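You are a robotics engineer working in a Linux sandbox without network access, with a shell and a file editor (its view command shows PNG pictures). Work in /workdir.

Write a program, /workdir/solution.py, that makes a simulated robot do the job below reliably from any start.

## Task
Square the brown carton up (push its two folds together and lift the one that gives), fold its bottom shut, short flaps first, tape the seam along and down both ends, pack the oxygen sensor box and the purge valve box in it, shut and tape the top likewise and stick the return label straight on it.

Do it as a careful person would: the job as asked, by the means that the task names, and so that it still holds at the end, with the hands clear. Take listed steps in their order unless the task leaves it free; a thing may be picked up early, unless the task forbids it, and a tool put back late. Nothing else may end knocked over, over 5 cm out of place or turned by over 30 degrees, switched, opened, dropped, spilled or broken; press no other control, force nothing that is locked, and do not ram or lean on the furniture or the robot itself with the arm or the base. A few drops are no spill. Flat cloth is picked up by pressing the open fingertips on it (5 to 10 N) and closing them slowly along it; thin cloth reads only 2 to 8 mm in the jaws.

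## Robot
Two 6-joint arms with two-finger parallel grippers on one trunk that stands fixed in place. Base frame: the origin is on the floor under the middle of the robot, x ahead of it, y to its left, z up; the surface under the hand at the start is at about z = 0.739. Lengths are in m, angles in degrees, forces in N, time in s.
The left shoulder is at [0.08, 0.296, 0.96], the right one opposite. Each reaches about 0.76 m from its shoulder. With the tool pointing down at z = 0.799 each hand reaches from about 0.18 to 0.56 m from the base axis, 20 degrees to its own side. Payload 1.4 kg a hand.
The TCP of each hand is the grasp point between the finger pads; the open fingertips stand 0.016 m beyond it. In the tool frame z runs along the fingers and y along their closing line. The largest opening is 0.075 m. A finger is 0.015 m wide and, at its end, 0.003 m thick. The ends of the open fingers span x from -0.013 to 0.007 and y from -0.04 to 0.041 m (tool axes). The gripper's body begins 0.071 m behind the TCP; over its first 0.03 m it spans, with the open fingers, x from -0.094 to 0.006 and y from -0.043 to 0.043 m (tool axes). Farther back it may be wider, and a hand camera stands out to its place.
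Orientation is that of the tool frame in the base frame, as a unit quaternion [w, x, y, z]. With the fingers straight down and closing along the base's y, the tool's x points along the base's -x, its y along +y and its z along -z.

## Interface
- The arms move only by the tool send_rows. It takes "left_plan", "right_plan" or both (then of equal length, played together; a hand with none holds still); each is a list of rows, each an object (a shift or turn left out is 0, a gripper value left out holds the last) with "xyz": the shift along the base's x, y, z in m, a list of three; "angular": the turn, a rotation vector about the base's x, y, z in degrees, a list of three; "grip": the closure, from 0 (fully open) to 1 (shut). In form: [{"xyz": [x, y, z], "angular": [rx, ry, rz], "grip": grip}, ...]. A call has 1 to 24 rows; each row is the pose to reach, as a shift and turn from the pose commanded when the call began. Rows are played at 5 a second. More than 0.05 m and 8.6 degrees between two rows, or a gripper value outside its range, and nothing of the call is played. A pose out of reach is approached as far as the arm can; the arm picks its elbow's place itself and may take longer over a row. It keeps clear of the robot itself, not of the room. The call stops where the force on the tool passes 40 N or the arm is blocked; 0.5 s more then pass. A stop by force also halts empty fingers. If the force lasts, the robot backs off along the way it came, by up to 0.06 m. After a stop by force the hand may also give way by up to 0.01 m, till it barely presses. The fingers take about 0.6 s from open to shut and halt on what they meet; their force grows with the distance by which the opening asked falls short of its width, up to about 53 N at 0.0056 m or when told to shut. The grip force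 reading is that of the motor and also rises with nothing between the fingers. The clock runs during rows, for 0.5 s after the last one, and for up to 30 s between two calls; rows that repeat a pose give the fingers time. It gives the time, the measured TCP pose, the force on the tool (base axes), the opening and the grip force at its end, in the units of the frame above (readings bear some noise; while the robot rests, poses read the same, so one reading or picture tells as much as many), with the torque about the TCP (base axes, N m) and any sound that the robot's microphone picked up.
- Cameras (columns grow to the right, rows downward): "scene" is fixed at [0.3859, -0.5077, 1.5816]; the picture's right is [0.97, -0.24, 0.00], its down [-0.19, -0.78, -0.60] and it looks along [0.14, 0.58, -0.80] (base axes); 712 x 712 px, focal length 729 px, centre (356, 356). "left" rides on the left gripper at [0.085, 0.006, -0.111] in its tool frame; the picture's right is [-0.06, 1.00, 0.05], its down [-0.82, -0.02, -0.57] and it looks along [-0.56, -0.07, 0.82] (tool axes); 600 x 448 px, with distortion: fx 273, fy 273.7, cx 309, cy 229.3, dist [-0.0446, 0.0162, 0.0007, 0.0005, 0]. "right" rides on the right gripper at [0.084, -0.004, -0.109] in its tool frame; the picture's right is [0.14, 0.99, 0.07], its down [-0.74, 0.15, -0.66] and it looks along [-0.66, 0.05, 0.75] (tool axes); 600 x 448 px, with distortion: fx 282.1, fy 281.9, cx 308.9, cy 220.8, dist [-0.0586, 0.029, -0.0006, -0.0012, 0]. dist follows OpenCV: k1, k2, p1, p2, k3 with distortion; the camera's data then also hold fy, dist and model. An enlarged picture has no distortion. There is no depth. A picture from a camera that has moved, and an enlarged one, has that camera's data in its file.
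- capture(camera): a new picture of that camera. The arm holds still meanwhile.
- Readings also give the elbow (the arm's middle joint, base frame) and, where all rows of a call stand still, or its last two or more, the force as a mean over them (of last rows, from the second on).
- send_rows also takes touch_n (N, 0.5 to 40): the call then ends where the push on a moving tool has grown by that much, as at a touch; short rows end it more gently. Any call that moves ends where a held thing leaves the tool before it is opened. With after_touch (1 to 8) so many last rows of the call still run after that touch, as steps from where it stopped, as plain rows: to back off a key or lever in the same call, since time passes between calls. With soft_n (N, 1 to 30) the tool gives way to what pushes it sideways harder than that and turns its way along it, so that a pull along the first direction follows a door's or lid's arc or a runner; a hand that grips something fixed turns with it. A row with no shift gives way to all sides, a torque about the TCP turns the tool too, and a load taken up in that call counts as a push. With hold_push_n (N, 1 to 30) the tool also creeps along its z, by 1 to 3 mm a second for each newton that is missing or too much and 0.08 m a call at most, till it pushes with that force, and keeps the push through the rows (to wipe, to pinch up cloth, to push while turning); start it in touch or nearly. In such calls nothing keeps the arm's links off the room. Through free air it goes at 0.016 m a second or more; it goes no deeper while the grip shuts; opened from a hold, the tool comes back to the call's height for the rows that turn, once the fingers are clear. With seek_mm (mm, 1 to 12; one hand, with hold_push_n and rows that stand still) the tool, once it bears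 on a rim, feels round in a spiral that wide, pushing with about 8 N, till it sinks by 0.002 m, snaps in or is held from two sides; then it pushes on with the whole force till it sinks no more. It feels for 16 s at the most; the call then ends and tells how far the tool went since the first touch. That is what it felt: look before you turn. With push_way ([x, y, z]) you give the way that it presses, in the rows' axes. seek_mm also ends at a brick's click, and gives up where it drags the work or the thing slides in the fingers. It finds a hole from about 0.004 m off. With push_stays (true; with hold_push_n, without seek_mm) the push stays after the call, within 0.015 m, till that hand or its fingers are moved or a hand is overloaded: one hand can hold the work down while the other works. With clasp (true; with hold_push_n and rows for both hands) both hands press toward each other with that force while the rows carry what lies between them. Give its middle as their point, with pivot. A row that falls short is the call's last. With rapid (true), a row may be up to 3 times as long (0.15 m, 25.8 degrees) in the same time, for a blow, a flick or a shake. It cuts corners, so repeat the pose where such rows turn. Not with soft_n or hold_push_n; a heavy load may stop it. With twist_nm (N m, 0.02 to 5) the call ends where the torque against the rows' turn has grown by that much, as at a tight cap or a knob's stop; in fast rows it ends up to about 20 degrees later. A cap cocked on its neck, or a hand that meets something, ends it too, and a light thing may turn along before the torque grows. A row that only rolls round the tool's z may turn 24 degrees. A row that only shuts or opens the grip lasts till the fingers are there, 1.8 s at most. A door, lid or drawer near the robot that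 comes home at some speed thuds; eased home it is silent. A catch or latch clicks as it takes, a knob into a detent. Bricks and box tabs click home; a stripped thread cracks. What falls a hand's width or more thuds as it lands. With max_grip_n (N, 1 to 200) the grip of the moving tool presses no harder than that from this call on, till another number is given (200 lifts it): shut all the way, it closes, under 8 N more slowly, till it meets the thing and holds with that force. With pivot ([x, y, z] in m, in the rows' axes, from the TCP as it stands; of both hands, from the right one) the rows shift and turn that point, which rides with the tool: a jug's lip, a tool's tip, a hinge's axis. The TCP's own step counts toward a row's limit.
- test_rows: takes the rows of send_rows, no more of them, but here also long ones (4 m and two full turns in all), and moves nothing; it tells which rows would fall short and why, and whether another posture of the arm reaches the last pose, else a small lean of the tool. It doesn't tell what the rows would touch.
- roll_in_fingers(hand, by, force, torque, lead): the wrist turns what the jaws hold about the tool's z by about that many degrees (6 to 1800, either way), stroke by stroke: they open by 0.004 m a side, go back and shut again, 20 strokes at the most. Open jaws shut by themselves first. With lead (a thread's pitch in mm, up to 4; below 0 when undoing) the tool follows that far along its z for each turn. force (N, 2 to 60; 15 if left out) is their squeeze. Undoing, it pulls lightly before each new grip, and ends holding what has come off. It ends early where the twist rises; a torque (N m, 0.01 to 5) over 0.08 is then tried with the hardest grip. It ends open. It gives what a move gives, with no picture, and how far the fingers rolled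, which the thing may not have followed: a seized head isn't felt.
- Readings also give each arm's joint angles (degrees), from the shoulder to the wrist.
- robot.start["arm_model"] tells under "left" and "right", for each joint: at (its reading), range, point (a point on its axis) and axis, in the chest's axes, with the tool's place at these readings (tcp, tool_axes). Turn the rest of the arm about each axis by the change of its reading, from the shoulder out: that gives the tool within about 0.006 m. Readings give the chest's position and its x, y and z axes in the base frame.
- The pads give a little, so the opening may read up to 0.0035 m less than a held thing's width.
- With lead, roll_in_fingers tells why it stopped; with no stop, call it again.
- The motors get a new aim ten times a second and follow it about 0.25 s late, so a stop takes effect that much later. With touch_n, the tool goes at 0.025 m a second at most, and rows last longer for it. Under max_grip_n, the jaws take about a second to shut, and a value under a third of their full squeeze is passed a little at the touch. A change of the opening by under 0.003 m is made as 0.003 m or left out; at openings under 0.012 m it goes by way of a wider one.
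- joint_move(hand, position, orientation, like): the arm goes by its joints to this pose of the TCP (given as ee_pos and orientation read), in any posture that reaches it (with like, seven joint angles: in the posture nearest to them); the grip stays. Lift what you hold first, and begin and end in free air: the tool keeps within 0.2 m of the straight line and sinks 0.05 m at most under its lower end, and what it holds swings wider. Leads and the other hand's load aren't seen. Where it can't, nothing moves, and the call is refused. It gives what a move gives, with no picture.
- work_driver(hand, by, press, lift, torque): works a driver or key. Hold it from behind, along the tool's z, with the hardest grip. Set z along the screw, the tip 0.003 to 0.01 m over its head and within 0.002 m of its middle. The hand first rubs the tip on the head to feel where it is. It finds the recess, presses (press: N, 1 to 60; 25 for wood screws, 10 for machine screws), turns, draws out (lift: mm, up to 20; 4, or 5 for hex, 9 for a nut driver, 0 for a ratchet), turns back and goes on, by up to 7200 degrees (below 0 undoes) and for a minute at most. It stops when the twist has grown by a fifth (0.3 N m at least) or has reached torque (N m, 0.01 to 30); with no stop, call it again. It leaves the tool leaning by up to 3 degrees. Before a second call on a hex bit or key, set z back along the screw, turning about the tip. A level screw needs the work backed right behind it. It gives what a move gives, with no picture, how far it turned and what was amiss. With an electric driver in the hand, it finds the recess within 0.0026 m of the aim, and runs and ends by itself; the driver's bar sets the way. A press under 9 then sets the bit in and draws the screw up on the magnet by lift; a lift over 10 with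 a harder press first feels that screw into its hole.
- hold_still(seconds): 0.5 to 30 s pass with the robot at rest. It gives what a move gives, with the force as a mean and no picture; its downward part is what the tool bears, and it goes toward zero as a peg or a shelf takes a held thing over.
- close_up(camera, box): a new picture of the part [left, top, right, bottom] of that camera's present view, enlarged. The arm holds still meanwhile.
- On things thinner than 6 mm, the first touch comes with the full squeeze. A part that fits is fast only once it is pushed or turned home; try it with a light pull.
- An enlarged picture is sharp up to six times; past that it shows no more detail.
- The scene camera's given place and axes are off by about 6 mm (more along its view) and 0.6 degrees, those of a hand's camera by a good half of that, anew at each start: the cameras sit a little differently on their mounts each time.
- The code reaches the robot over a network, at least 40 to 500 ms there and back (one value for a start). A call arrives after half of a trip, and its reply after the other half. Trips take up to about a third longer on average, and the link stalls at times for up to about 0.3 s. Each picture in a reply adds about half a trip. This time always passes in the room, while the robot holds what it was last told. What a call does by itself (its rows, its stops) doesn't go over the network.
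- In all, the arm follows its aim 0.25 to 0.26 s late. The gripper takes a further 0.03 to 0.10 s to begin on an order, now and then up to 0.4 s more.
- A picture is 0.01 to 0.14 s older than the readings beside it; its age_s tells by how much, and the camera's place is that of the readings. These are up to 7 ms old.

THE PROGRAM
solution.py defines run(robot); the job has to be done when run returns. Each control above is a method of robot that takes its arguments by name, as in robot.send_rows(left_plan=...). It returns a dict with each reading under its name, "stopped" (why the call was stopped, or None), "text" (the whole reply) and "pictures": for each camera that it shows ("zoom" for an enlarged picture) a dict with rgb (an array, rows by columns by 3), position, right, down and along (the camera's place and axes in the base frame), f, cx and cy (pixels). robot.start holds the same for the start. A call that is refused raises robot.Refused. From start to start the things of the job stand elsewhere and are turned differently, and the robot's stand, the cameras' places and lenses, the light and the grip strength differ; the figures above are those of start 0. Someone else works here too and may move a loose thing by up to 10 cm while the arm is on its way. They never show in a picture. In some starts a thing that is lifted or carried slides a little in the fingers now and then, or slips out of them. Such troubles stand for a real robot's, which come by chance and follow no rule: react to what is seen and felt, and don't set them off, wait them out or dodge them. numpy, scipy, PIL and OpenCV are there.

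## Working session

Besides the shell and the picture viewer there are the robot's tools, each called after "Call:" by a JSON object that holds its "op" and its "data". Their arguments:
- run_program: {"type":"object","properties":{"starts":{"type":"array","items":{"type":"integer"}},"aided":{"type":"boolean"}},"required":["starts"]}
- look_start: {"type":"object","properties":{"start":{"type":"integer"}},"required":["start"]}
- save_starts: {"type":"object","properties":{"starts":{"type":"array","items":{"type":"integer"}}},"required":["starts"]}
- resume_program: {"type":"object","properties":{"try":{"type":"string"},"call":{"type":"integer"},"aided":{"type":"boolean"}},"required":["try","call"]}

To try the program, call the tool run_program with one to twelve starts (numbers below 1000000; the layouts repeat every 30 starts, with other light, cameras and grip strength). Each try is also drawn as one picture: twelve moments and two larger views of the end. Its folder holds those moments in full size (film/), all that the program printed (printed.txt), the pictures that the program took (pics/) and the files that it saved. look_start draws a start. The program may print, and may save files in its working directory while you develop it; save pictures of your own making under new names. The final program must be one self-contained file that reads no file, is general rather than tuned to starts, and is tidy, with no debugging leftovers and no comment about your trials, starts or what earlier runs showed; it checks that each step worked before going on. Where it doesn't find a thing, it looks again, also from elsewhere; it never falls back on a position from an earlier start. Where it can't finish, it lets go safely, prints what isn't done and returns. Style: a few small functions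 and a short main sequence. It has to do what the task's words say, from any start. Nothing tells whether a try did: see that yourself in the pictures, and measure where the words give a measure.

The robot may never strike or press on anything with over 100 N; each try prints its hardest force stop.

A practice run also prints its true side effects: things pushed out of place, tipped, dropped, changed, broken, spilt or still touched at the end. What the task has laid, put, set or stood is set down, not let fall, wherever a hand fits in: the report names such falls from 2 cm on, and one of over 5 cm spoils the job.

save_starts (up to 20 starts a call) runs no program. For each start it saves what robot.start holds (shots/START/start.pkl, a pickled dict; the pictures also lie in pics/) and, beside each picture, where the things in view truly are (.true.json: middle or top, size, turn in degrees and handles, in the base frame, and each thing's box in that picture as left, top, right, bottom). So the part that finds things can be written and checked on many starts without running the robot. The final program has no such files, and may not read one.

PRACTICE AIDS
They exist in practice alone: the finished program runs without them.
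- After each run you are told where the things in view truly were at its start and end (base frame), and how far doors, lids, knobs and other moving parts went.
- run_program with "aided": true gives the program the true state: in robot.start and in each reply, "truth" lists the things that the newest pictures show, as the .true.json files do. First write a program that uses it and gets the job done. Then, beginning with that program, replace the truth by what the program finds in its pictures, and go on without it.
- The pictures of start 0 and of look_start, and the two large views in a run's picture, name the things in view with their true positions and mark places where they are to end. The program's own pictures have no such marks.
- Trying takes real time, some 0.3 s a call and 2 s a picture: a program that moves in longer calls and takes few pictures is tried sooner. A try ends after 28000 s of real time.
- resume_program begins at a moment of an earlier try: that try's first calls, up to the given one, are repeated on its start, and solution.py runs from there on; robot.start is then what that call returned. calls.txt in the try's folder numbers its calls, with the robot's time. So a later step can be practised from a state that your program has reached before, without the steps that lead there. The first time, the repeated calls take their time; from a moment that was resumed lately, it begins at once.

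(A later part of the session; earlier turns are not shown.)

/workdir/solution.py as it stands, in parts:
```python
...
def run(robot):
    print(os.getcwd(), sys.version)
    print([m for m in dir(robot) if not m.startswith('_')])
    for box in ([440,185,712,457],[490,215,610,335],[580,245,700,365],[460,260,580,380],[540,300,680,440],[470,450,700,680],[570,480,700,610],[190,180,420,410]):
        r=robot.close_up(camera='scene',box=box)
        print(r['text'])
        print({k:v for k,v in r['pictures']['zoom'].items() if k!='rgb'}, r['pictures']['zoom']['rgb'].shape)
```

View /workdir/tmp/s.png

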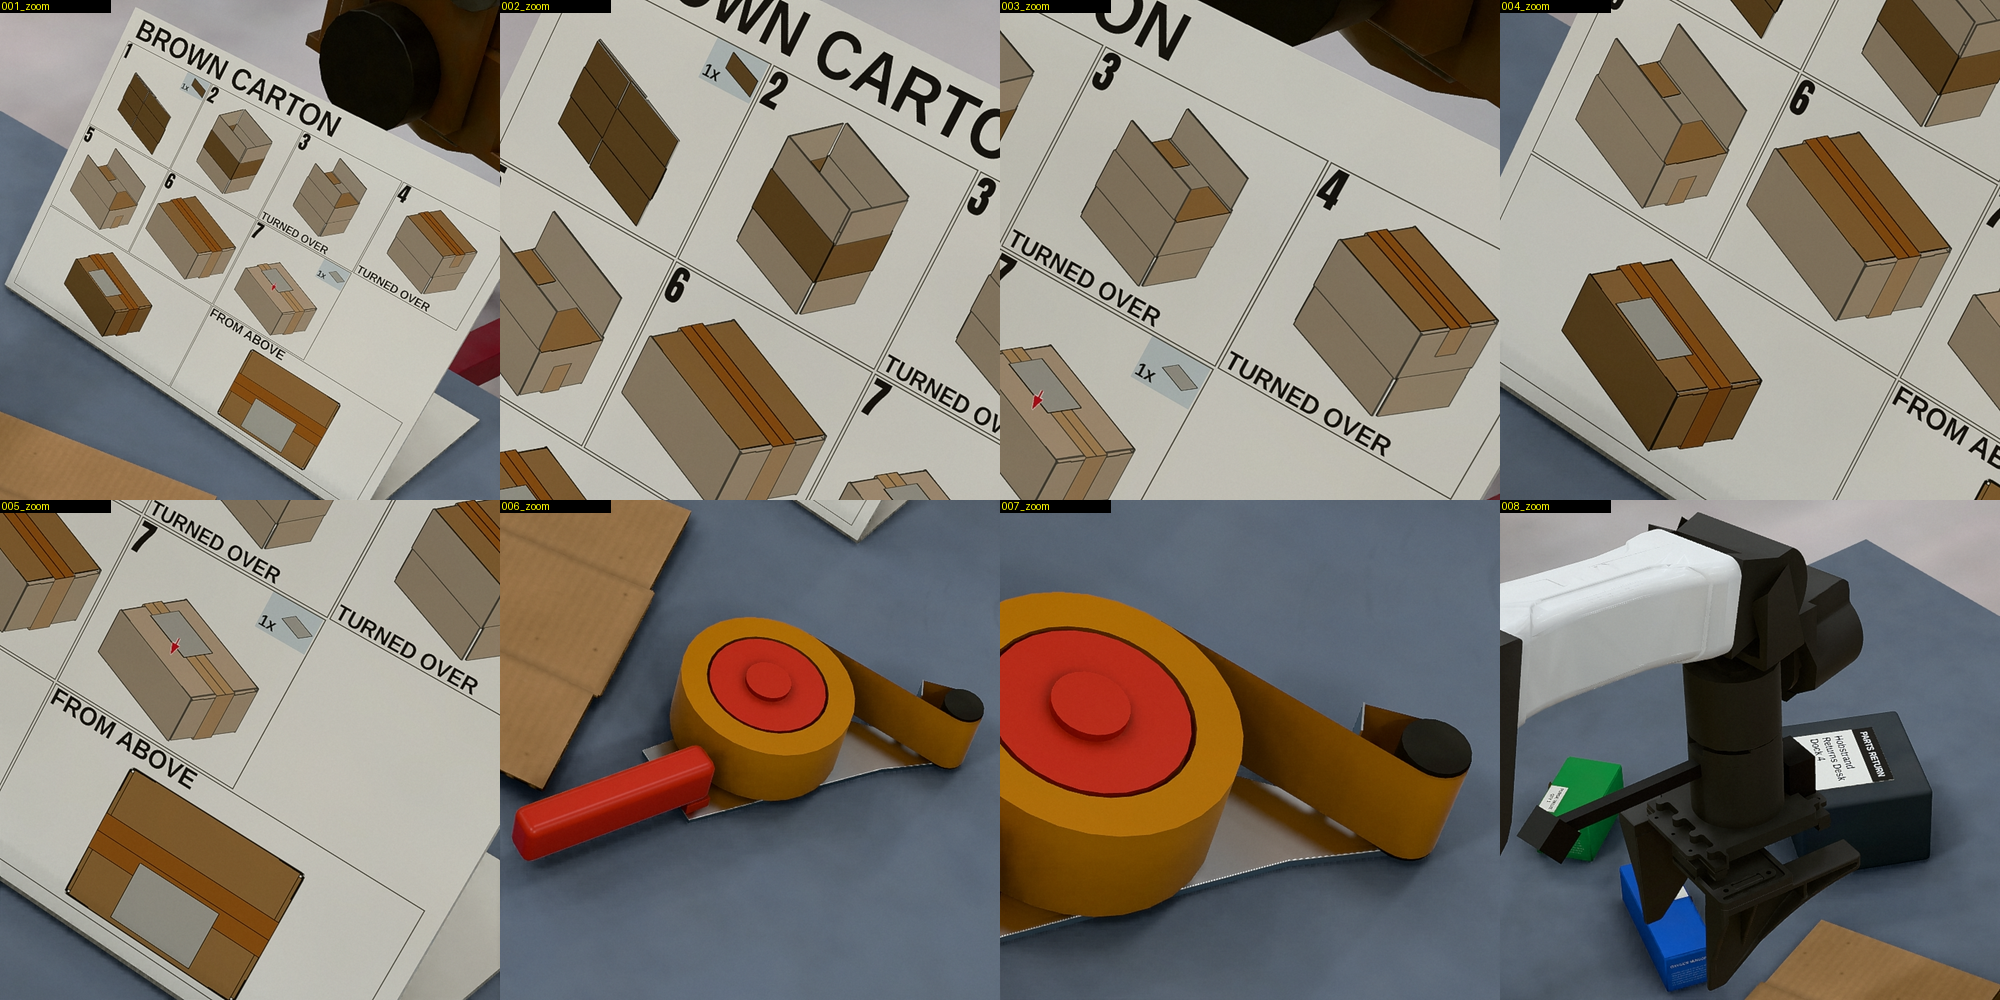

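View /workdir/runs/002_start7/film.png

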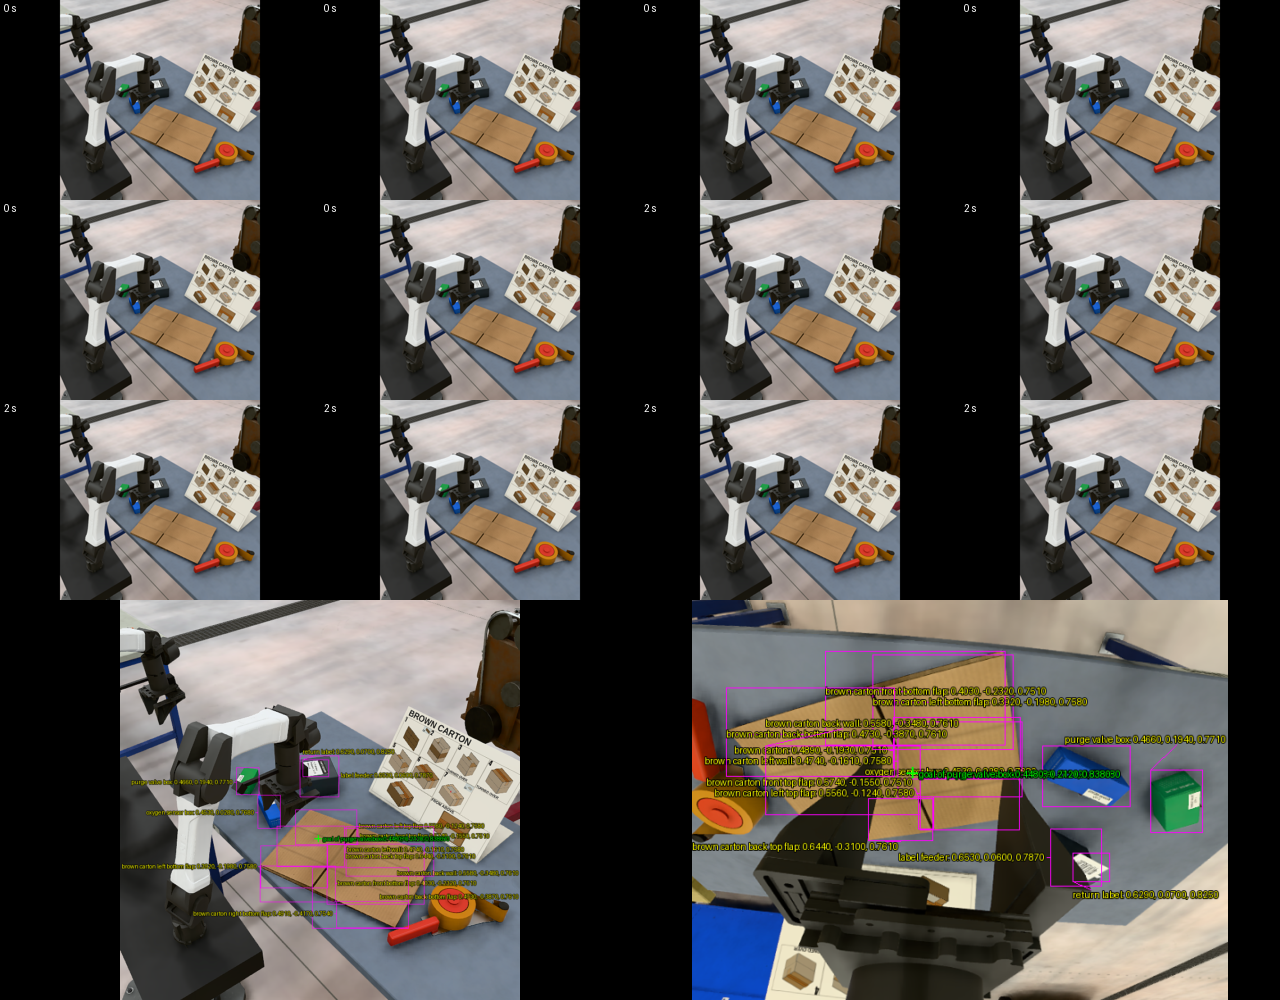

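```bash
cd /workdir; cat > dev.py <<'E'
import json,pickle,numpy as np,cv2
def truth(s):
    T={}
    for c in ['scene','right','left']:
        for t in json.load(open(f'/workdir/shots/{s}/pics/000_{c}.true.json'))['things']: T[t['name']]=t
    return T
def start(s): return pickle.load(open(f'/workdir/shots/{s}/start.pkl','rb'))
def loadpic(path):
    p=json.load(open(path[:-4]+'.json'))
    p={k:(np.array(v) if isinstance(v,list) else v) for k,v in p.items()}
    p['rgb']=cv2.imread(path)[:,:,::-1].copy()
    return p
def project(p,P):
    d=np.asarray(P,float)-p['position']
    z=d@p['along']; z=np.where(z>1e-3,z,np.nan)
    x=d@p['right']/z; y=d@p['down']/z
    if 'dist' in p:
        k1,k2,p1,p2,k3=p['dist']; r=x*x+y*y; g=1+k1*r+k2*r*r+k3*r**3
        x,y=x*g+2*p1*x*y+p2*(r+2*x*x),y*g+p1*(r+2*y*y)+2*p2*x*y
    return np.stack([p['cx']+p['f']*x,p['cy']+p.get('fy',p['f'])*y],-1)
def topview(p,z,x0=0.0,x1=1.0,y0=-0.9,y1=0.6,res=0.003):
    X,Y=np.meshgrid(np.arange(x1,x0,-res),np.arange(y1,y0,-res),indexing='ij')
    uv=np.nan_to_num(project(p,np.stack([X,Y,np.full_like(X,z)],-1)),nan=-9).astype(np.float32)-0.5
    return cv2.remap(p['rgb'],uv[...,0],uv[...,1],cv2.INTER_LINEAR)
E
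python3 - <<'E'
from dev import *
from PIL import Image
S=[]
for s in range(20):
    st=start(s);T=truth(s);z=T['purge valve box']['foot_top_z'][0]
    im=topview(st['pictures']['scene'],z)
    for c in ['right','left']:
        a=topview(st['pictures'][c],z)
        m=(im.max(2)<60)&(a.max(2)>60)
        im[m]=a[m]
    for x in (0.2,0.4,0.6,0.8): cv2.line(im,(0,int((1-x)/.003)),(500,int((1-x)/.003)),(255,255,0),1)
    for y in (-0.6,-0.3,0,0.3): cv2.line(im,(int((.6-y)/.003),0),(int((.6-y)/.003),400),(255,255,0),1)
    cv2.putText(im,str(s),(5,25),0,0.8,(255,0,0),2)
    S.append(im)
Image.fromarray(np.vstack([np.hstack(S[i:i+4]) for i in range(0,20,4)])).save('tmp/s.png')
E
```

```text
(no output)
```

View /workdir/tmp/s.png

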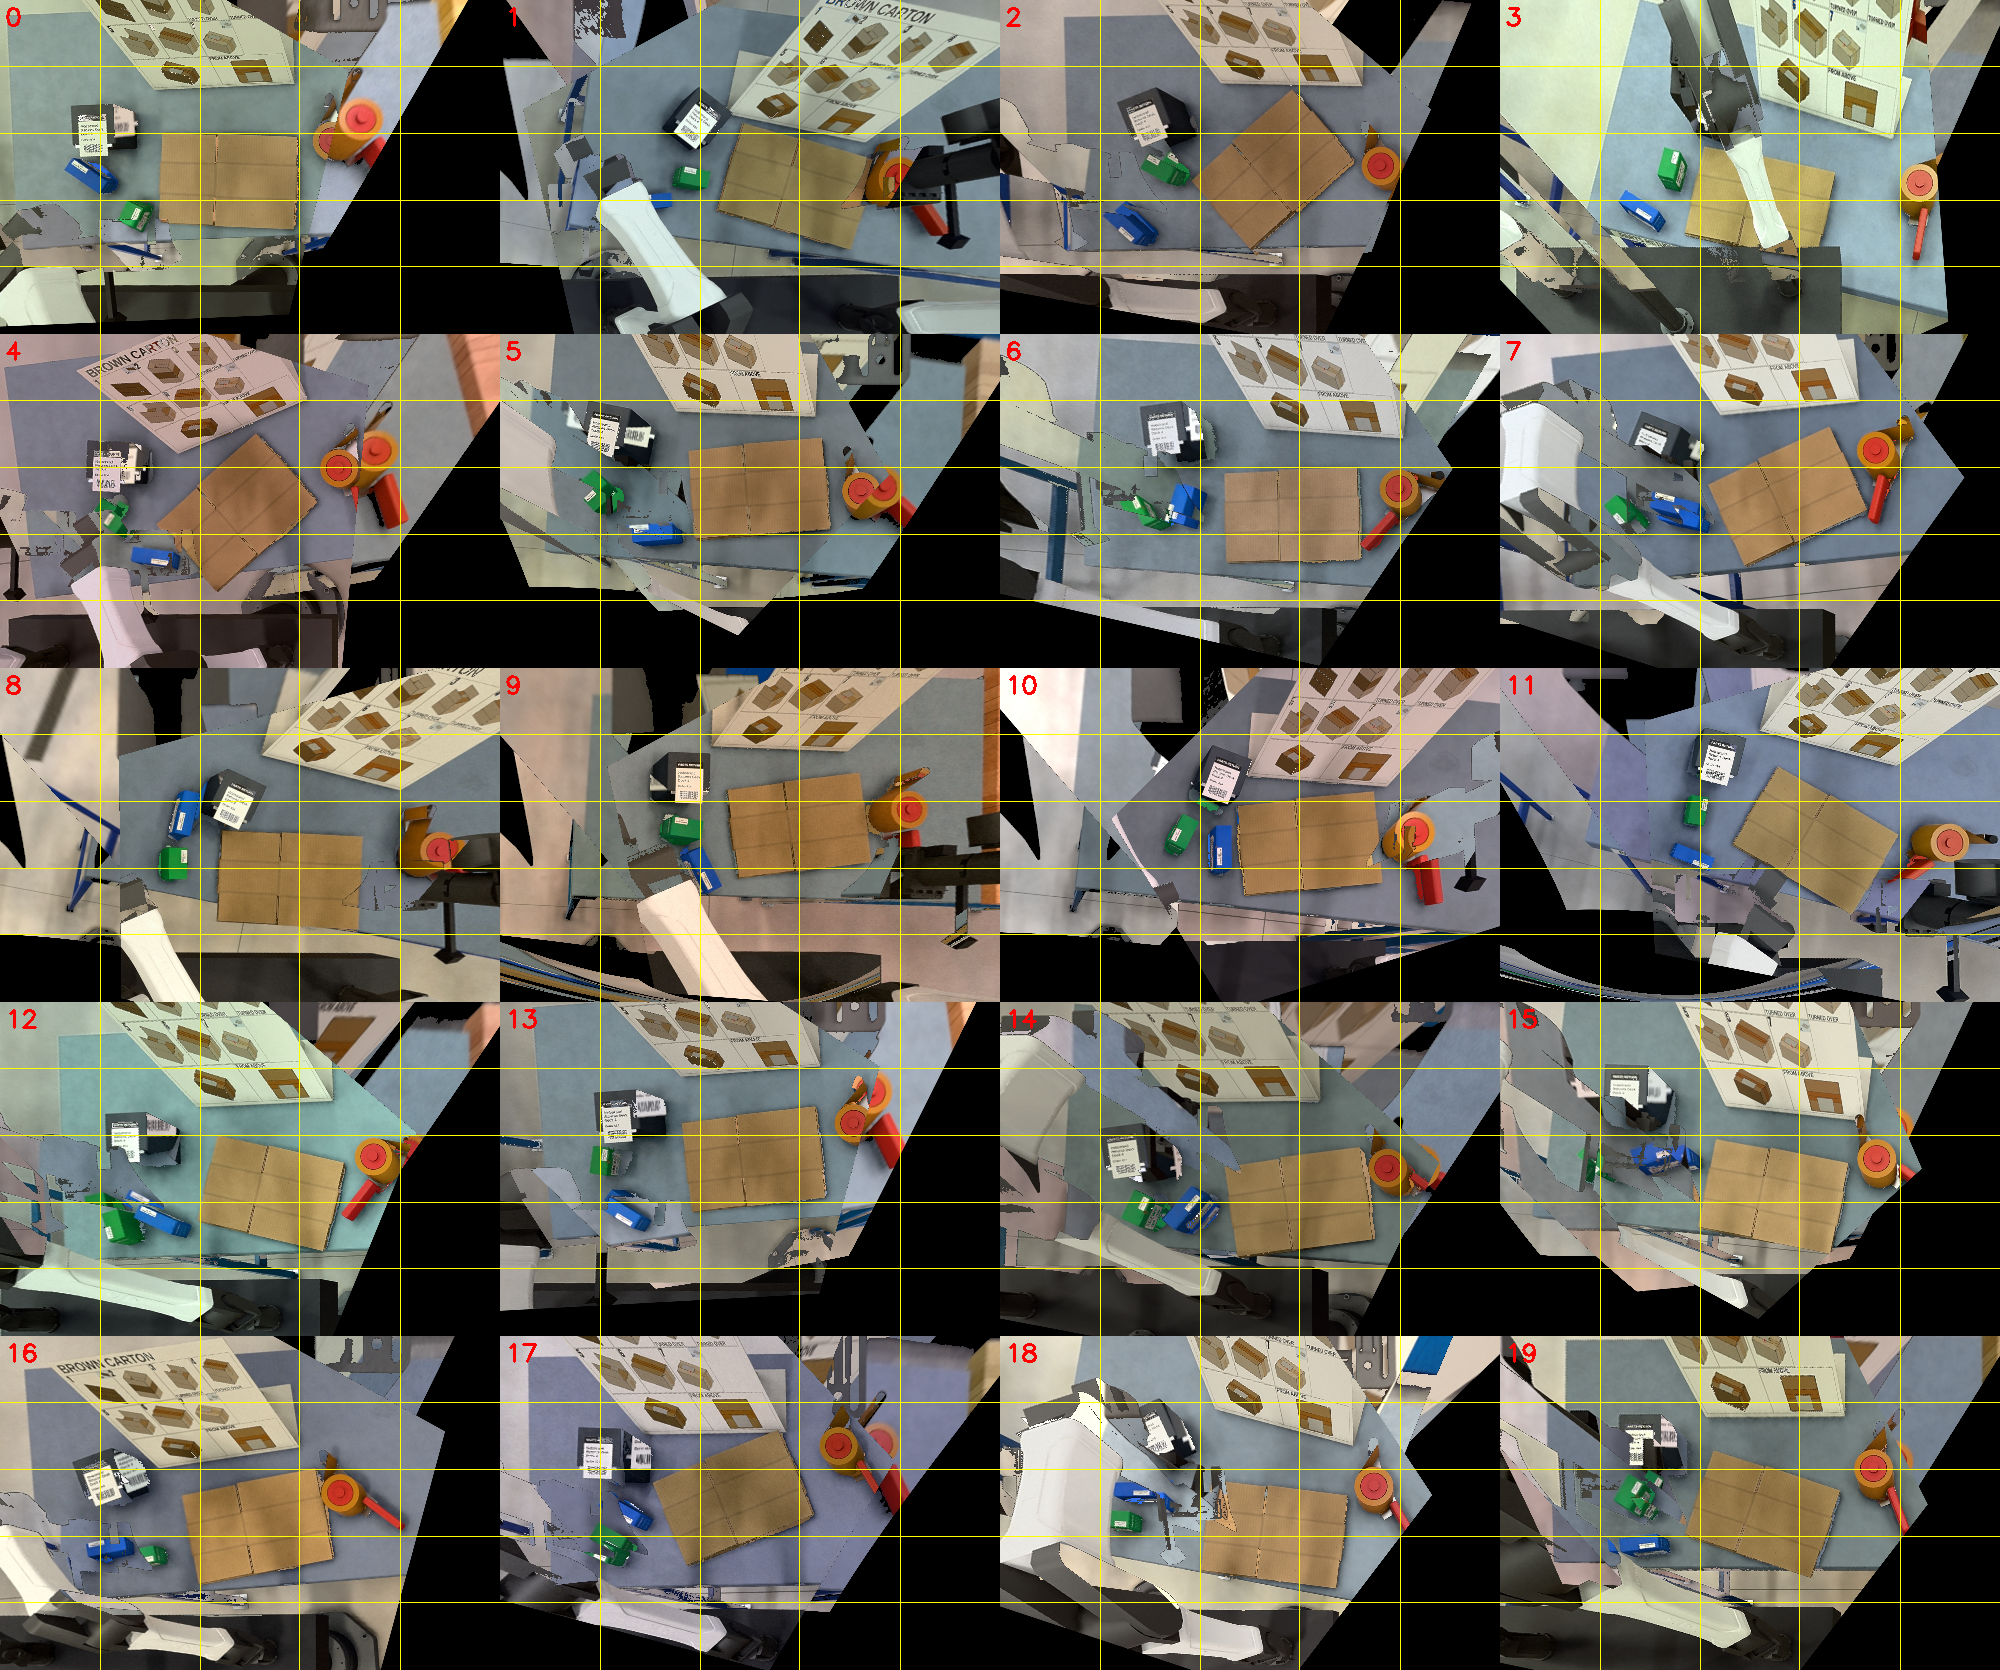

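```bash
cd /workdir; mkdir -p src; cat > src/a_geom.py <<'E'
import numpy as np
import cv2
from scipy.optimize import least_squares
from scipy.spatial.transform import Rotation

HANDS = ("left", "right")
X, Y, Z = np.eye(3)


class Failed(Exception):
    """A step of the job could not be done."""


# ------------------------------------------------------------------ geometry

def vec(*values):
    return np.array(values, float)


def unit(v):
    return np.asarray(v, float) / np.linalg.norm(v)


def rot(axis, degrees):
    return Rotation.from_rotvec(unit(axis) * np.radians(degrees)).as_matrix()


def turn_of(R):
    return np.degrees(Rotation.from_matrix(R).as_rotvec())


def from_turn(turn):
    return Rotation.from_rotvec(np.radians(turn)).as_matrix()


def pose(p=(0, 0, 0), R=np.eye(3)):
    T = np.eye(4)
    T[:3, :3], T[:3, 3] = R, p
    return T


def inv(T):
    return pose(-T[:3, :3].T @ T[:3, 3], T[:3, :3].T)


def apply(T, points):
    return np.asarray(points, float) @ T[:3, :3].T + T[:3, 3]


def shifted(T, shift):
    return pose(T[:3, 3] + shift, T[:3, :3])


def blend(A, B, share):
    turn = turn_of(B[:3, :3] @ A[:3, :3].T)
    return pose(A[:3, 3] + share * (B[:3, 3] - A[:3, 3]), from_turn(share * turn) @ A[:3, :3])


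def aim(fingers, camera_side):
    """Tool axes with z along `fingers` and x as near to `camera_side` as that allows."""
    z = unit(fingers)
    y = unit(np.cross(z, camera_side))
    return np.column_stack([np.cross(y, z), y, z])


def heading(v):
    return np.degrees(np.arctan2(v[1], v[0]))


def wrap(degrees, period=360.0):
    return (degrees + period / 2) % period - period / 2


def sind(degrees):
    return np.sin(np.radians(degrees))


def cosd(degrees):
    return np.cos(np.radians(degrees))
E
python3 - <<'E'
exec(open('/workdir/src/a_geom.py').read())
from dev import *
np.set_printoptions(precision=4,suppress=True)
for s in (0,5,9):
  st=start(s)
  for h in HANDS:
    m=st['arm_model'][h]
    q=[0,0,0,90,0,90,0]
    T=np.eye(4);P=[];A=[]
    for i in range(7):
        if i==2: continue
        a=np.array(m['axis'][i]);p=np.array(m['point'][i])
        P.append(apply(T,p));A.append(T[:3,:3]@a)
        R=rot(a,q[i]-m['at'][i]); T=T@pose(p-R@p,R)
    E=T@pose(m['tcp'],np.array(m['tool_axes']).T)
    print(s,h,st['chest position'],np.array(P).tolist() and np.array(P).round(4).tolist(),np.array(A).round(2).tolist(),E[:3].round(4).tolist())
E
```

```text
0 left [-0.0001, 0.0001, 0.9601] [[0.06, 0.3, -0.0409], [0.08, 0.3, -0.0], [0.08, 0.2999, 0.264], [0.325, 0.3, 0.324], [0.3991, 0.3, 0.3635], [0.4343, 0.3, 0.324]] [[0.0, 0.0, -1.0], [-0.0, 1.0, 0.0], [-0.0, 1.0, 0.0], [-0.0, 1.0, 0.0], [0.0, 0.0, 1.0], [-1.0, -0.0, 0.0]] [[-0.0, -0.0, 1.0, 0.5654], [-0.0, 1.0, 0.0, 0.3], [-1.0, -0.0001, -0.0001, 0.28]]
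0 right [-0.0001, 0.0001, 0.9601] [[0.06, -0.3, -0.0409], [0.08, -0.3, 0.0], [0.08, -0.3, 0.264], [0.325, -0.3, 0.324], [0.3991, -0.3, 0.3635], [0.4343, -0.3, 0.324]] [[0.0, 0.0, 1.0], [-0.0, 1.0, 0.0], [-0.0, 1.0, -0.0], [-0.0, 1.0, 0.0], [-0.0, -0.0, -1.0], [1.0, -0.0, -0.0]] [[-0.0001, -0.0, 1.0, 0.5653], [0.0, 1.0, -0.0, -0.3001], [-1.0, 0.0001, -0.0002, 0.28]]
5 left [0.0001, 0.0001, 0.9602] [[0.06, 0.3, -0.0409], [0.08, 0.3, 0.0], [0.08, 0.3, 0.264], [0.325, 0.2999, 0.324], [0.399, 0.3, 0.3635], [0.4343, 0.3, 0.324]] [[0.0, 0.0, -1.0], [0.0, 1.0, 0.0], [0.0, 1.0, 0.0], [0.0, 1.0, 0.0], [-0.0, 0.0, 1.0], [-1.0, 0.0, 0.0]] [[-0.0, 0.0, 1.0, 0.5653], [-0.0001, 1.0, -0.0, 0.3], [-1.0, -0.0001, -0.0, 0.28]]
5 right [0.0001, 0.0001, 0.9602] [[0.06, -0.3, -0.0409], [0.08, -0.3, 0.0], [0.08, -0.3, 0.264], [0.325, -0.3, 0.324], [0.399, -0.3, 0.3636], [0.4343, -0.3, 0.324]] [[0.0, 0.0, 1.0], [0.0, 1.0, 0.0], [0.0, 1.0, 0.0], [0.0, 1.0, 0.0], [0.0, -0.0, -1.0], [1.0, -0.0, 0.0]] [[0.0001, 0.0, 1.0, 0.5653], [-0.0, 1.0, -0.0, -0.3], [-1.0, -0.0, 0.0, 0.2801]]
9 left [0.0001, 0.0001, 0.9599] [[0.06, 0.3, -0.0409], [0.0799, 0.3, 0.0], [0.08, 0.3, 0.264], [0.325, 0.3, 0.324], [0.399, 0.3, 0.3635], [0.4343, 0.3, 0.3239]] [[0.0, 0.0, -1.0], [-0.0, 1.0, 0.0], [-0.0, 1.0, -0.0], [-0.0, 1.0, 0.0], [0.0, 0.0, 1.0], [-1.0, -0.0, 0.0]] [[-0.0002, -0.0002, 1.0, 0.5653], [0.0, 1.0, 0.0001, 0.3001], [-1.0, 0.0001, -0.0002, 0.28]]
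9 right [0.0001, 0.0001, 0.9599] [[0.06, -0.3, -0.0409], [0.08, -0.3, 0.0], [0.0801, -0.3, 0.264], [0.325, -0.3, 0.3239], [0.3989, -0.3, 0.3634], [0.4343, -0.3, 0.3239]] [[0.0, 0.0, 1.0], [-0.0, 1.0, 0.0], [-0.0, 1.0, 0.0], [-0.0, 1.0, -0.0], [-0.0, -0.0, -1.0], [1.0, -0.0, -0.0]] [[-0.0001, 0.0, 1.0, 0.5653], [0.0001, 1.0, -0.0, -0.3], [-1.0, 0.0001, -0.0001, 0.2799]]
```

```bash
cd /workdir; cat > src/b_arm.py <<'E'


# ---------------------------------------------------------------- kinematics

SIDE = {"left": 1.0, "right": -1.0}
SHOULDER_AHEAD, UPPER_ARM, FOREARM, WRIST_LINK = 0.02, 0.264, vec(0.245, 0, 0.06), 0.074
WRIST_TO_TCP = vec(0.044, 0, 0.1663)
TOOL_AT_ZERO = np.column_stack([-Z, Y, X])
JOINT_LOW, JOINT_HIGH = vec(-148, -88, 2, -88, -88, -118), vec(173, 118, 175, 88, 88, 118)


def arm_foot(hand):
    return vec(0.06, 0.3 * SIDE[hand], 0.96)


def link_frames(hand, q):
    """Frames at the six joints and at the TCP; q is counted alike on both arms."""
    frames = [pose(arm_foot(hand), rot(Z, q[0]))]
    for shift, axis, angle in ((SHOULDER_AHEAD * X, Y, q[1]), (UPPER_ARM * Z, Y, q[2] - 90),
                               (FOREARM, Y, q[3]), (WRIST_LINK * X, -Z, q[4]), (0 * X, X, q[5])):
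        frames.append(frames[-1] @ pose(shift, rot(axis, angle)))
    frames.append(frames[-1] @ pose(TOOL_AT_ZERO @ WRIST_TO_TCP, TOOL_AT_ZERO))
    return frames


def solve_joints(hand, T):
    """Joint angles for a tool pose, and the degrees left to the nearest limit (below 0: out of reach)."""
    wrist = apply(T, -WRIST_TO_TCP) - arm_foot(hand)
    yaw = heading(wrist)
    R = rot(Z, -yaw) @ T[:3, :3] @ TOOL_AT_ZERO.T
    pitch = np.degrees(np.arctan2(-R[2, 0], R[0, 0]))
    pitch += 360 * (pitch < -120)
    swing = -np.degrees(np.arcsin(np.clip(R[1, 0], -1, 1)))
    rest = (rot(Y, pitch) @ rot(-Z, swing)).T @ R
    roll = np.degrees(np.arctan2(rest[2, 1], rest[1, 1]))
    out = np.hypot(*wrist[:2]) - SHOULDER_AHEAD - WRIST_LINK * cosd(pitch)
    up = wrist[2] + WRIST_LINK * sind(pitch)
    span, fore = np.hypot(out, up), np.linalg.norm(FOREARM)
    bend = np.degrees(np.arccos(np.clip((span ** 2 - UPPER_ARM ** 2 - fore ** 2) / (2 * UPPER_ARM * fore), -1, 1)))
    lean = np.degrees(np.arctan2(out, up) - np.arctan2(fore * sind(bend), UPPER_ARM + fore * cosd(bend)))
    elbow = bend + np.degrees(np.arctan2(FOREARM[2], FOREARM[0]))
    q = vec(yaw, lean, elbow, pitch + 90 - lean - elbow, swing, roll)
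    stretch = (UPPER_ARM + fore - span) * 500
    return q, min(np.min(q - JOINT_LOW), np.min(JOINT_HIGH - q), stretch)


def read_joints(reply, hand):
    a, s = reply[hand + "_joint angles"], -SIDE[hand]
    return vec(s * a[0], a[1], a[3], a[4], s * (a[5] - 90), s * a[6])


def read_pose(reply, hand):
    w, x, y, z = reply[hand + "_orientation"]
    return pose(reply[hand + "_ee_pos"], Rotation.from_quat([x, y, z, w]).as_matrix())


# -------------------------------------------------------------------- motion

class Arms:
    """Moves the hands through absolute poses and keeps the last readings."""

    def __init__(self, robot):
        self.robot, self.reply = robot, robot.start
        self.aimed = {hand: read_pose(self.reply, hand) for hand in HANDS}

    def at(self, hand):
        return read_pose(self.reply, hand)

    def force(self, hand):
        return np.array(self.reply[hand + "_wrist_force"])

    def width(self, hand):
        return self.reply[hand + "_grip_width"]

    def send(self, paths, grips=None, **options):
        """Plays poses (a list for each hand) row by row; gives the reason if that was stopped."""
        count = max(len(path) for path in paths.values())
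        for first in range(0, count, 24):
            plans = {}
            for hand, path in paths.items():
                origin, rows = self.aimed[hand], []
                for T in path[first:first + 24]:
                    rows.append({"xyz": (T[:3, 3] - origin[:3, 3]).tolist(),
                                 "angular": turn_of(T[:3, :3] @ origin[:3, :3].T).tolist()})
                    if grips and hand in grips:
                        rows[-1]["grip"] = float(grips[hand])
                    self.aimed[hand] = T
                plans[hand + "_plan"] = rows
            self.reply = self.robot.send_rows(**plans, **options)
            if self.reply["stopped"]:
                for hand in paths:
                    self.aimed[hand] = self.at(hand)
                return self.reply["stopped"]
        return None

    def move(self, speed=0.15, spin=40.0, grips=None, left=None, right=None, **options):
        """Moves one hand or both through poses, in straight lines and in step with each other."""
        goals = {hand: [goal] if isinstance(goal, np.ndarray) else list(goal)
                 for hand, goal in zip(HANDS, (left, right)) if goal is not None}
        paths = {hand: [self.aimed[hand]] for hand in goals}
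        for k in range(max(len(goal) for goal in goals.values())):
            legs = {hand: (paths[hand][-1], goal[min(k, len(goal) - 1)]) for hand, goal in goals.items()}
            seconds = max(max(np.linalg.norm(B[:3, 3] - A[:3, 3]) / speed,
                              np.linalg.norm(turn_of(B[:3, :3] @ A[:3, :3].T)) / spin) for A, B in legs.values())
            steps = max(1, int(np.ceil(5 * seconds - 1e-6)))
            for hand, (A, B) in legs.items():
                paths[hand] += [blend(A, B, (i + 1) / steps) for i in range(steps)]
        return self.send({hand: path[1:] for hand, path in paths.items()}, grips, **options)

    def swing(self, grips=None, **goals):
        """Goes to poses through free air, turning all joints evenly."""
        ends = {hand: [solve_joints(hand, T)[0] for T in (self.aimed[hand], goal)] for hand, goal in goals.items()}
        steps = max(2, int(max(np.abs(b - a).max() for a, b in ends.values()) / 15) + 1)
        return self.move(0.24, 42, grips, **{
            hand: [link_frames(hand, a + (b - a) * i / steps)[-1] for i in range(1, steps)] + [goals[hand]]
            for hand, (a, b) in ends.items()})

    def grip(self, hand, closure, **options):
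        self.send({hand: [self.aimed[hand]]}, {hand: closure}, **options)
        return self.width(hand)
E
cat > harness.py <<'E'
"""development harness: logs calls, lets experiments resume."""
import os,sys,glob,pickle,time,json,numpy as np
np.set_printoptions(precision=3,suppress=True,linewidth=160)
def load(g):
    for f in sorted(glob.glob('/workdir/src/*.py')): exec(compile(open(f).read(),f,'exec'),g)
class Log:
    def __init__(s,robot,n0=0):
        s.r=robot; s.start=robot.start; s.Refused=robot.Refused; s.n=n0; s.f=open('log.pkl','ab'); s.truth={}; s.t0=time.time()
        s.note(robot.start); s.hook=None
    def note(s,r):
        t=r.get('truth') if isinstance(r,dict) else None
        if t:
            s.fresh={x['name']:x for x in (t['things'] if isinstance(t,dict) else t)}
            s.truth.update(s.fresh)
    def __getattr__(s,name):
        fn=getattr(s.r,name)
        def call(**k):
            t=time.time(); r=fn(**k); s.n+=1; s.note(r)
            pickle.dump(dict(n=s.n,name=name,args=k,dt=time.time()-t,reply={a:b for a,b in r.items() if a!='pictures'},pics=list(r.get('pictures',{}))),s.f); s.f.flush()
            if r.get('stopped'): print(f'[{s.n}] STOPPED',r['stopped'][:150])
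            if s.hook: s.hook(name,r)
            return r
        return call
def readlog(run):
    d=glob.glob(f'/workdir/runs/{int(run):03d}_*')[0] if not str(run).startswith('/') else run
    out=[]
    with open(d+'/log.pkl','rb') as f:
        while True:
            try: out.append(pickle.load(f))
            except EOFError: return out
E
cat > solution.py <<'E'
import sys; sys.path.insert(0,'/workdir')
import harness; harness.load(globals())
def run(robot):
    R=harness.Log(robot); A=Arms(R)
    for h in HANDS: print(h,read_joints(A.reply,h),solve_joints(h,A.at(h)))
    print(type(robot.start['truth']))
    # look at the tape gun from above
    A.swing(right=pose([0.46,-0.52,0.98],aim([0.0,0,-1],[-1,0.4,0])))
    print(A.reply['text']); print(list(A.reply), list(A.reply['pictures']))
    R.capture(camera='right'); print(R.truth.get('red tape gun'))
    g=R.truth['red tape gun']; G=pose(g['centre'],rot(Z,g['yaw']))
    for p,z,x in (([0.10,0,0.16],[-0.1,0,-1],[-1,0,0]),([0.12,0.1,0.08],[0.2,0,-1],[0,-1,0]),([0.12,-0.05,0.08],[0.2,0,-1],[0,1,0]),([0.12,0.06,0.03],[0.2,-0.2,-1],[0,1,0]),([-0.05,0,0.1],[0,0,-1],[-1,0,0])):
        T=G@pose(p,aim(z,x)); q,m=solve_joints('right',T); print(q,m)
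        if m<0: continue
        A.swing(right=T); print((A.at('right')-T)[:3,3],turn_of(A.at('right')[:3,:3]@T[:3,:3].T),read_joints(A.reply,'right')-q,A.force('right'))
        R.capture(camera='right')
    print([(l['name'],round(l['dt'],1),l['reply'].get('t')) for l in harness.readlog(__import__('os').getcwd())])
E
```

```text
(no output)
```

Call:
{"op": "run_program", "data": {"starts": [18], "aided": true}}

```text
start 18: the program ran to its end; ended at 9 s after 6 calls; force stops 0; side effects: none; picture: runs/003_start18/film.png
truly, at the start (base frame, m): brown carton middle [0.405, -0.146, 0.739], turned -97.0 degrees; oxygen sensor box middle [0.511, 0.16, 0.754], turned -89.0 degrees; brown carton inside top [0.361, -0.141, 0.826], turned -97.0 degrees; purge valve box middle [0.424, 0.205, 0.757], turned -94.0 degrees; return label middle [0.633, 0.066, 0.812], turned -65.0 degrees; brown carton front bottom flap middle [0.312, -0.135, 0.739], turned to 0.0 degrees (shut 90.0, open 0.0); brown carton left bottom flap middle [0.32, -0.1, 0.746], turned to 0.0 degrees (shut 90.0, open 0.0); brown carton back bottom flap middle [0.292, -0.303, 0.749], turned to 0.0 degrees (shut 90.0, open 0.0); brown carton left wall middle [0.409, -0.111, 0.746], turned to 2.0 degrees (shut 90.0, open 0.0); brown carton back wall middle [0.385, -0.315, 0.749], turned to 178.0 degrees (shut 90.0, open 0.0); brown carton right bottom flap middle [0.291, -0.339, 0.742], turned to -0.0 degrees (shut 90.0, open 0.0); brown carton right wall middle [0.38, -0.35, 0.742], turned to 2.0 degrees (shut 90.0, open 0.0); brown carton front top flap middle [0.498, -0.157, 0.739], turned to 0.0 degrees (shut 90.0, open 0.0); brown carton left top flap middle [0.499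, -0.122, 0.746], turned to 0.0 degrees (shut 90.0, open 0.0); brown carton back top flap middle [0.478, -0.326, 0.749], turned to 0.0 degrees (shut 90.0, open 0.0); brown carton right top flap middle [0.47, -0.36, 0.742], turned to -0.0 degrees (shut 90.0, open 0.0)
truly, at the end (base frame, m): brown carton middle [0.405, -0.146, 0.739], turned -97.0 degrees; oxygen sensor box middle [0.511, 0.16, 0.754], turned -89.0 degrees; brown carton inside top [0.361, -0.141, 0.826], turned -97.0 degrees; purge valve box middle [0.424, 0.205, 0.757], turned -94.0 degrees; return label middle [0.633, 0.066, 0.812], turned -65.0 degrees; brown carton right top flap middle [0.47, -0.36, 0.742], turned to -0.0 degrees (shut 90.0, open 0.0); brown carton right wall middle [0.38, -0.35, 0.742], turned to 2.0 degrees (shut 90.0, open 0.0); brown carton back top flap middle [0.478, -0.326, 0.749], turned to 0.0 degrees (shut 90.0, open 0.0); brown carton back wall middle [0.385, -0.315, 0.749], turned to 178.0 degrees (shut 90.0, open 0.0); red tape gun middle [0.485, -0.555, 0.766], turned 30.0 degrees; brown carton right bottom flap middle [0.291, -0.339, 0.742], turned to -0.0 degrees (shut 90.0, open 0.0); brown carton back bottom flap middle [0.292, -0.303, 0.749], turned to 0.0 degrees (shut 90.0, open 0.0); brown carton front top flap middle [0.498, -0.157, 0.739], turned to 0.0 degrees (shut 90.0, open 0.0); brown carton left top flap middle [0.499, -0.122, 0.746], turned to 0.0 degrees (shut 90.0, open 0.0); brown carton left wall middle [0.409, -0.111, 0.746], turned to 2.0 degrees (shut 90.0, open 0.0); brown carton front bottom flap middle [0.312, -0.135, 0.739], turned to 0.0 degrees (shut 90.0, open 0.0)
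truly, parts that move: brown carton front bottom flap turns from 90 (shut) to 0 (open) degrees: 0 at the start, 0 to 0 on the way, 0 at the end; brown carton left bottom flap turns from 90 (shut) to 0 (open) degrees: 0 at the start, 0 to 0 on the way, 0 at the end; brown carton back bottom flap turns from 90 (shut) to 0 (open) degrees: 0 at the start, 0 to 0 on the way, 0 at the end; brown carton left wall turns from 90 (shut) to 0 (open) degrees: 2 at the start, 2 to 2 on the way, 2 at the end; brown carton back wall turns from 90 (shut) to 0 (open) degrees: 178 at the start, 178 to 178 on the way, 178 at the end; brown carton right bottom flap turns from 90 (shut) to 0 (open) degrees: -0 at the start, -0 to -0 on the way, -0 at the end; brown carton right wall turns from 90 (shut) to 0 (open) degrees: 2 at the start, 2 to 2 on the way, 2 at the end; brown carton front top flap turns from 90 (shut) to 0 (open) degrees: 0 at the start, 0 to 0 on the way, 0 at the end
.768189414627813))
right [16.7 14.5 94.1 72.5 -0.3 16.6] (array([16.697, 14.469, 94.148, 72.481, -0.329, 16.694]), np.float64(15.51947388057927))
<class 'list'>
t: 2.0
left_ee_pos: [0.3575, 0.1716, 0.9559]
left_orientation: [0.005, 0.002, 1.0, 0.002]
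left_wrist_force: [-0.5, 0.4, -0.4]
left_wrist_torque: [0.01, 0.03, 0.0]
left_grip_width: 0.075
left_grasp_force: 0.1
left_joint angles: [20.9, 20.1, 0.0, 86.2, 73.2, 90.5, 20.7]
left_elbow: [0.1631, 0.2612, 1.208]
right_ee_pos: [0.4419, -0.3422, 0.9794]
right_orientation: [0.001, 0.101, 0.995, 0.0]
right_wrist_force: [-4.9, 1.1, -2.6]
right_wrist_torque: [-0.03, 0.0, -0.02]
right_grip_width: 0.075
right_grasp_force: 0.0
right_joint angles: [-6.8, 37.4, 0.0, 54.9, 87.6, 90.0, 4.7]
right_elbow: [0.239, -0.321, 1.1699]
right hand out of reach, approached as far as the arm can: row 7 (row 7: joint 4 at its end (1 is at the shoulder); short by 0.022 m and 1.0 degrees)
right joints allow a turn about the tool's z of: [110.0, -120.0]
chest position: [0.0001, -0.0001, 0.96]
chest axes: [[1.0, 0.0, 0.0], [0.0, 1.0, 0.0], [0.0, 0.0, 1.0]]
['stopped', 'text', 't', 'left_ee_pos', 'left_orientation', 'left_wrist_force', 'left_wrist_torque', 'left_grip_width', 'left_grasp_force', 'left_joint angles', 'left_elbow', 'right_ee_pos', 'right_orientation', 'right_wrist_force', 'right_wrist_torque', 'right_grip_width', 'right_grasp_force', 'right_joint angles', 'right_elbow', 'right hand out of reach, approached as far as the arm can', "right joints allow a turn about the tool's z of", 'chest position', 'chest axes', 'truth', 'pictures'] []
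{'name': 'red tape gun', 'centre': [0.485, -0.555, 0.766], 'size': [0.307, 0.125, 0.058], 'yaw': 30.0, 'tilt': 0, 'foot_top_z': [0.737, 0.795], 'handles': [[0.413, -0.617, 0.766]]}
[-17.227  70.749  13.761  99.375   4.189 -47.085] -46.591136984829475
[ -11.421   39.437   83.209   48.825   -7.455 -130.864] -12.864190132272995
[-28.123  78.317  13.761  81.892  -9.587  32.383] -44.76474155378063
[-19.63   57.101  62.263  44.892  -1.259  41.646] 22.76525638118304
[-0.015  0.177  0.008] [-2.258  0.191 10.349] [ 20.93  -10.301  17.037  -6.692   5.059   9.554] [ 0.2 -1.3  1. ]
[-31.574  56.643  46.859  76.498  -0.    -61.574] 10.68661068569754
[-0.014  0.178 -0.006] [-0.259  0.525 10.133] [ 21.374 -21.943  40.141 -17.698   0.4    11.274] [ 5.  -0.6 -0.4]
[('send_rows', 1.2, 2.0), ('capture', 0.8, None), ('send_rows', 1.3, 4.5), ('capture', 0.7, None), ('send_rows', 2.1, 8.3), ('capture', 0.8, None)]
```

```bash
cd /workdir; python3 - <<'E'
s=open('src/b_arm.py').read()
s=s.replace('''def read_joints(''','''def within_reach(hand, T):
    """The pose itself, or the nearest one that keeps the joints off their limits."""
    q, spare = solve_joints(hand, T)
    if spare >= 1:
        return T
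    low, high = np.maximum(JOINT_LOW + 1.5, vec(-180, -180, 25, -180, -180, -180)), JOINT_HIGH - 1.5

    def miss(joints):
        got = link_frames(hand, joints)[-1]
        return np.r_[1000 * (got[:3, 3] - T[:3, 3]), 0.5 * turn_of(got[:3, :3] @ T[:3, :3].T)]

    return link_frames(hand, least_squares(miss, np.clip(q, low + 1, high - 1), bounds=(low, high), xtol=1e-4).x)[-1]


def read_joints(''')
s=s.replace('''                for T in path[first:first + 24]:
''','''                for T in path[first:first + 24]:
                    T = within_reach(hand, T)
''')
s=s.replace('''            if self.reply["stopped"]:
                for hand in paths:
                    self.aimed[hand] = self.at(hand)
                return self.reply["stopped"]
''','''            stopped = self.reply["stopped"] or ("out of reach" if "out of reach" in self.reply["text"] else None)
            if stopped:
                for hand in paths:
                    self.aimed[hand] = self.at(hand)
                return stopped
''')
open('src/b_arm.py','w').write(s)
s=open('harness.py').read()
s=s.replace('''class Log:''','''    wr=g['within_reach']
    def within_reach(hand,T):
        U=wr(hand,T)
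        if U is not T:
            d=np.linalg.norm(U[:3,3]-T[:3,3]); a=np.linalg.norm(g['turn_of'](U[:3,:3]@T[:3,:3].T))
            if d>0.002 or a>3: print(f'  clamp {hand} {d*1000:.0f}mm {a:.0f}deg',g['solve_joints'](hand,T)[0].round())
        return U
    g['within_reach']=within_reach
class Log:''')
s=s.replace("            if s.hook:","            for key in r:\n                if 'reach' in key or 'clear' in key: print(f'[{s.n}]',key,r[key])\n            if s.hook:")
open('harness.py','w').write(s)
E
cat > solution.py <<'E'
import sys; sys.path.insert(0,'/workdir')
import harness; harness.load(globals())
def run(robot):
    R=harness.Log(robot); A=Arms(R)
    G=pose([0.485, -0.555, 0.766],rot(Z,30))
    for p,z,x in (([0.06,0,0.14],[0.3,0,-1],[-1,0,0]),([0.12,0.05,0.06],[0.2,0.2,-1],[-0.5,-1,0]),([0.14,-0.07,0.07],[0.3,-0.5,-1],[0,1,0]),([0.12,0.06,0.02],[0.2,-0.2,-1],[0,1,0]),([-0.05,0,0.1],[0,0,-1],[-1,0,0])):
        T=G@pose(p,aim(z,x)); q,m=solve_joints('right',T); print(q,m)
        A.move(right=shifted(A.aimed['right'],[0,0,max(0,0.87-A.aimed['right'][2,3])]))
        A.swing(right=shifted(T,[0,0,max(0,0.87-T[2,3])]));A.move(right=T); print((A.at('right')-T)[:3,3],turn_of(A.at('right')[:3,:3]@T[:3,:3].T),read_joints(A.reply,'right')-q,A.force('right'))
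        r=R.capture(camera='right')
        import dev
        u,v=dev.project(r['pictures']['right'],apply(G,[0.13,0,0]))
        u=np.clip(u,100,500);v=np.clip(v,75,373)
        R.close_up(camera='right',box=[int(u-100),int(v-75),int(u+100),int(v+75)])
E
```

```text
(no output)
```

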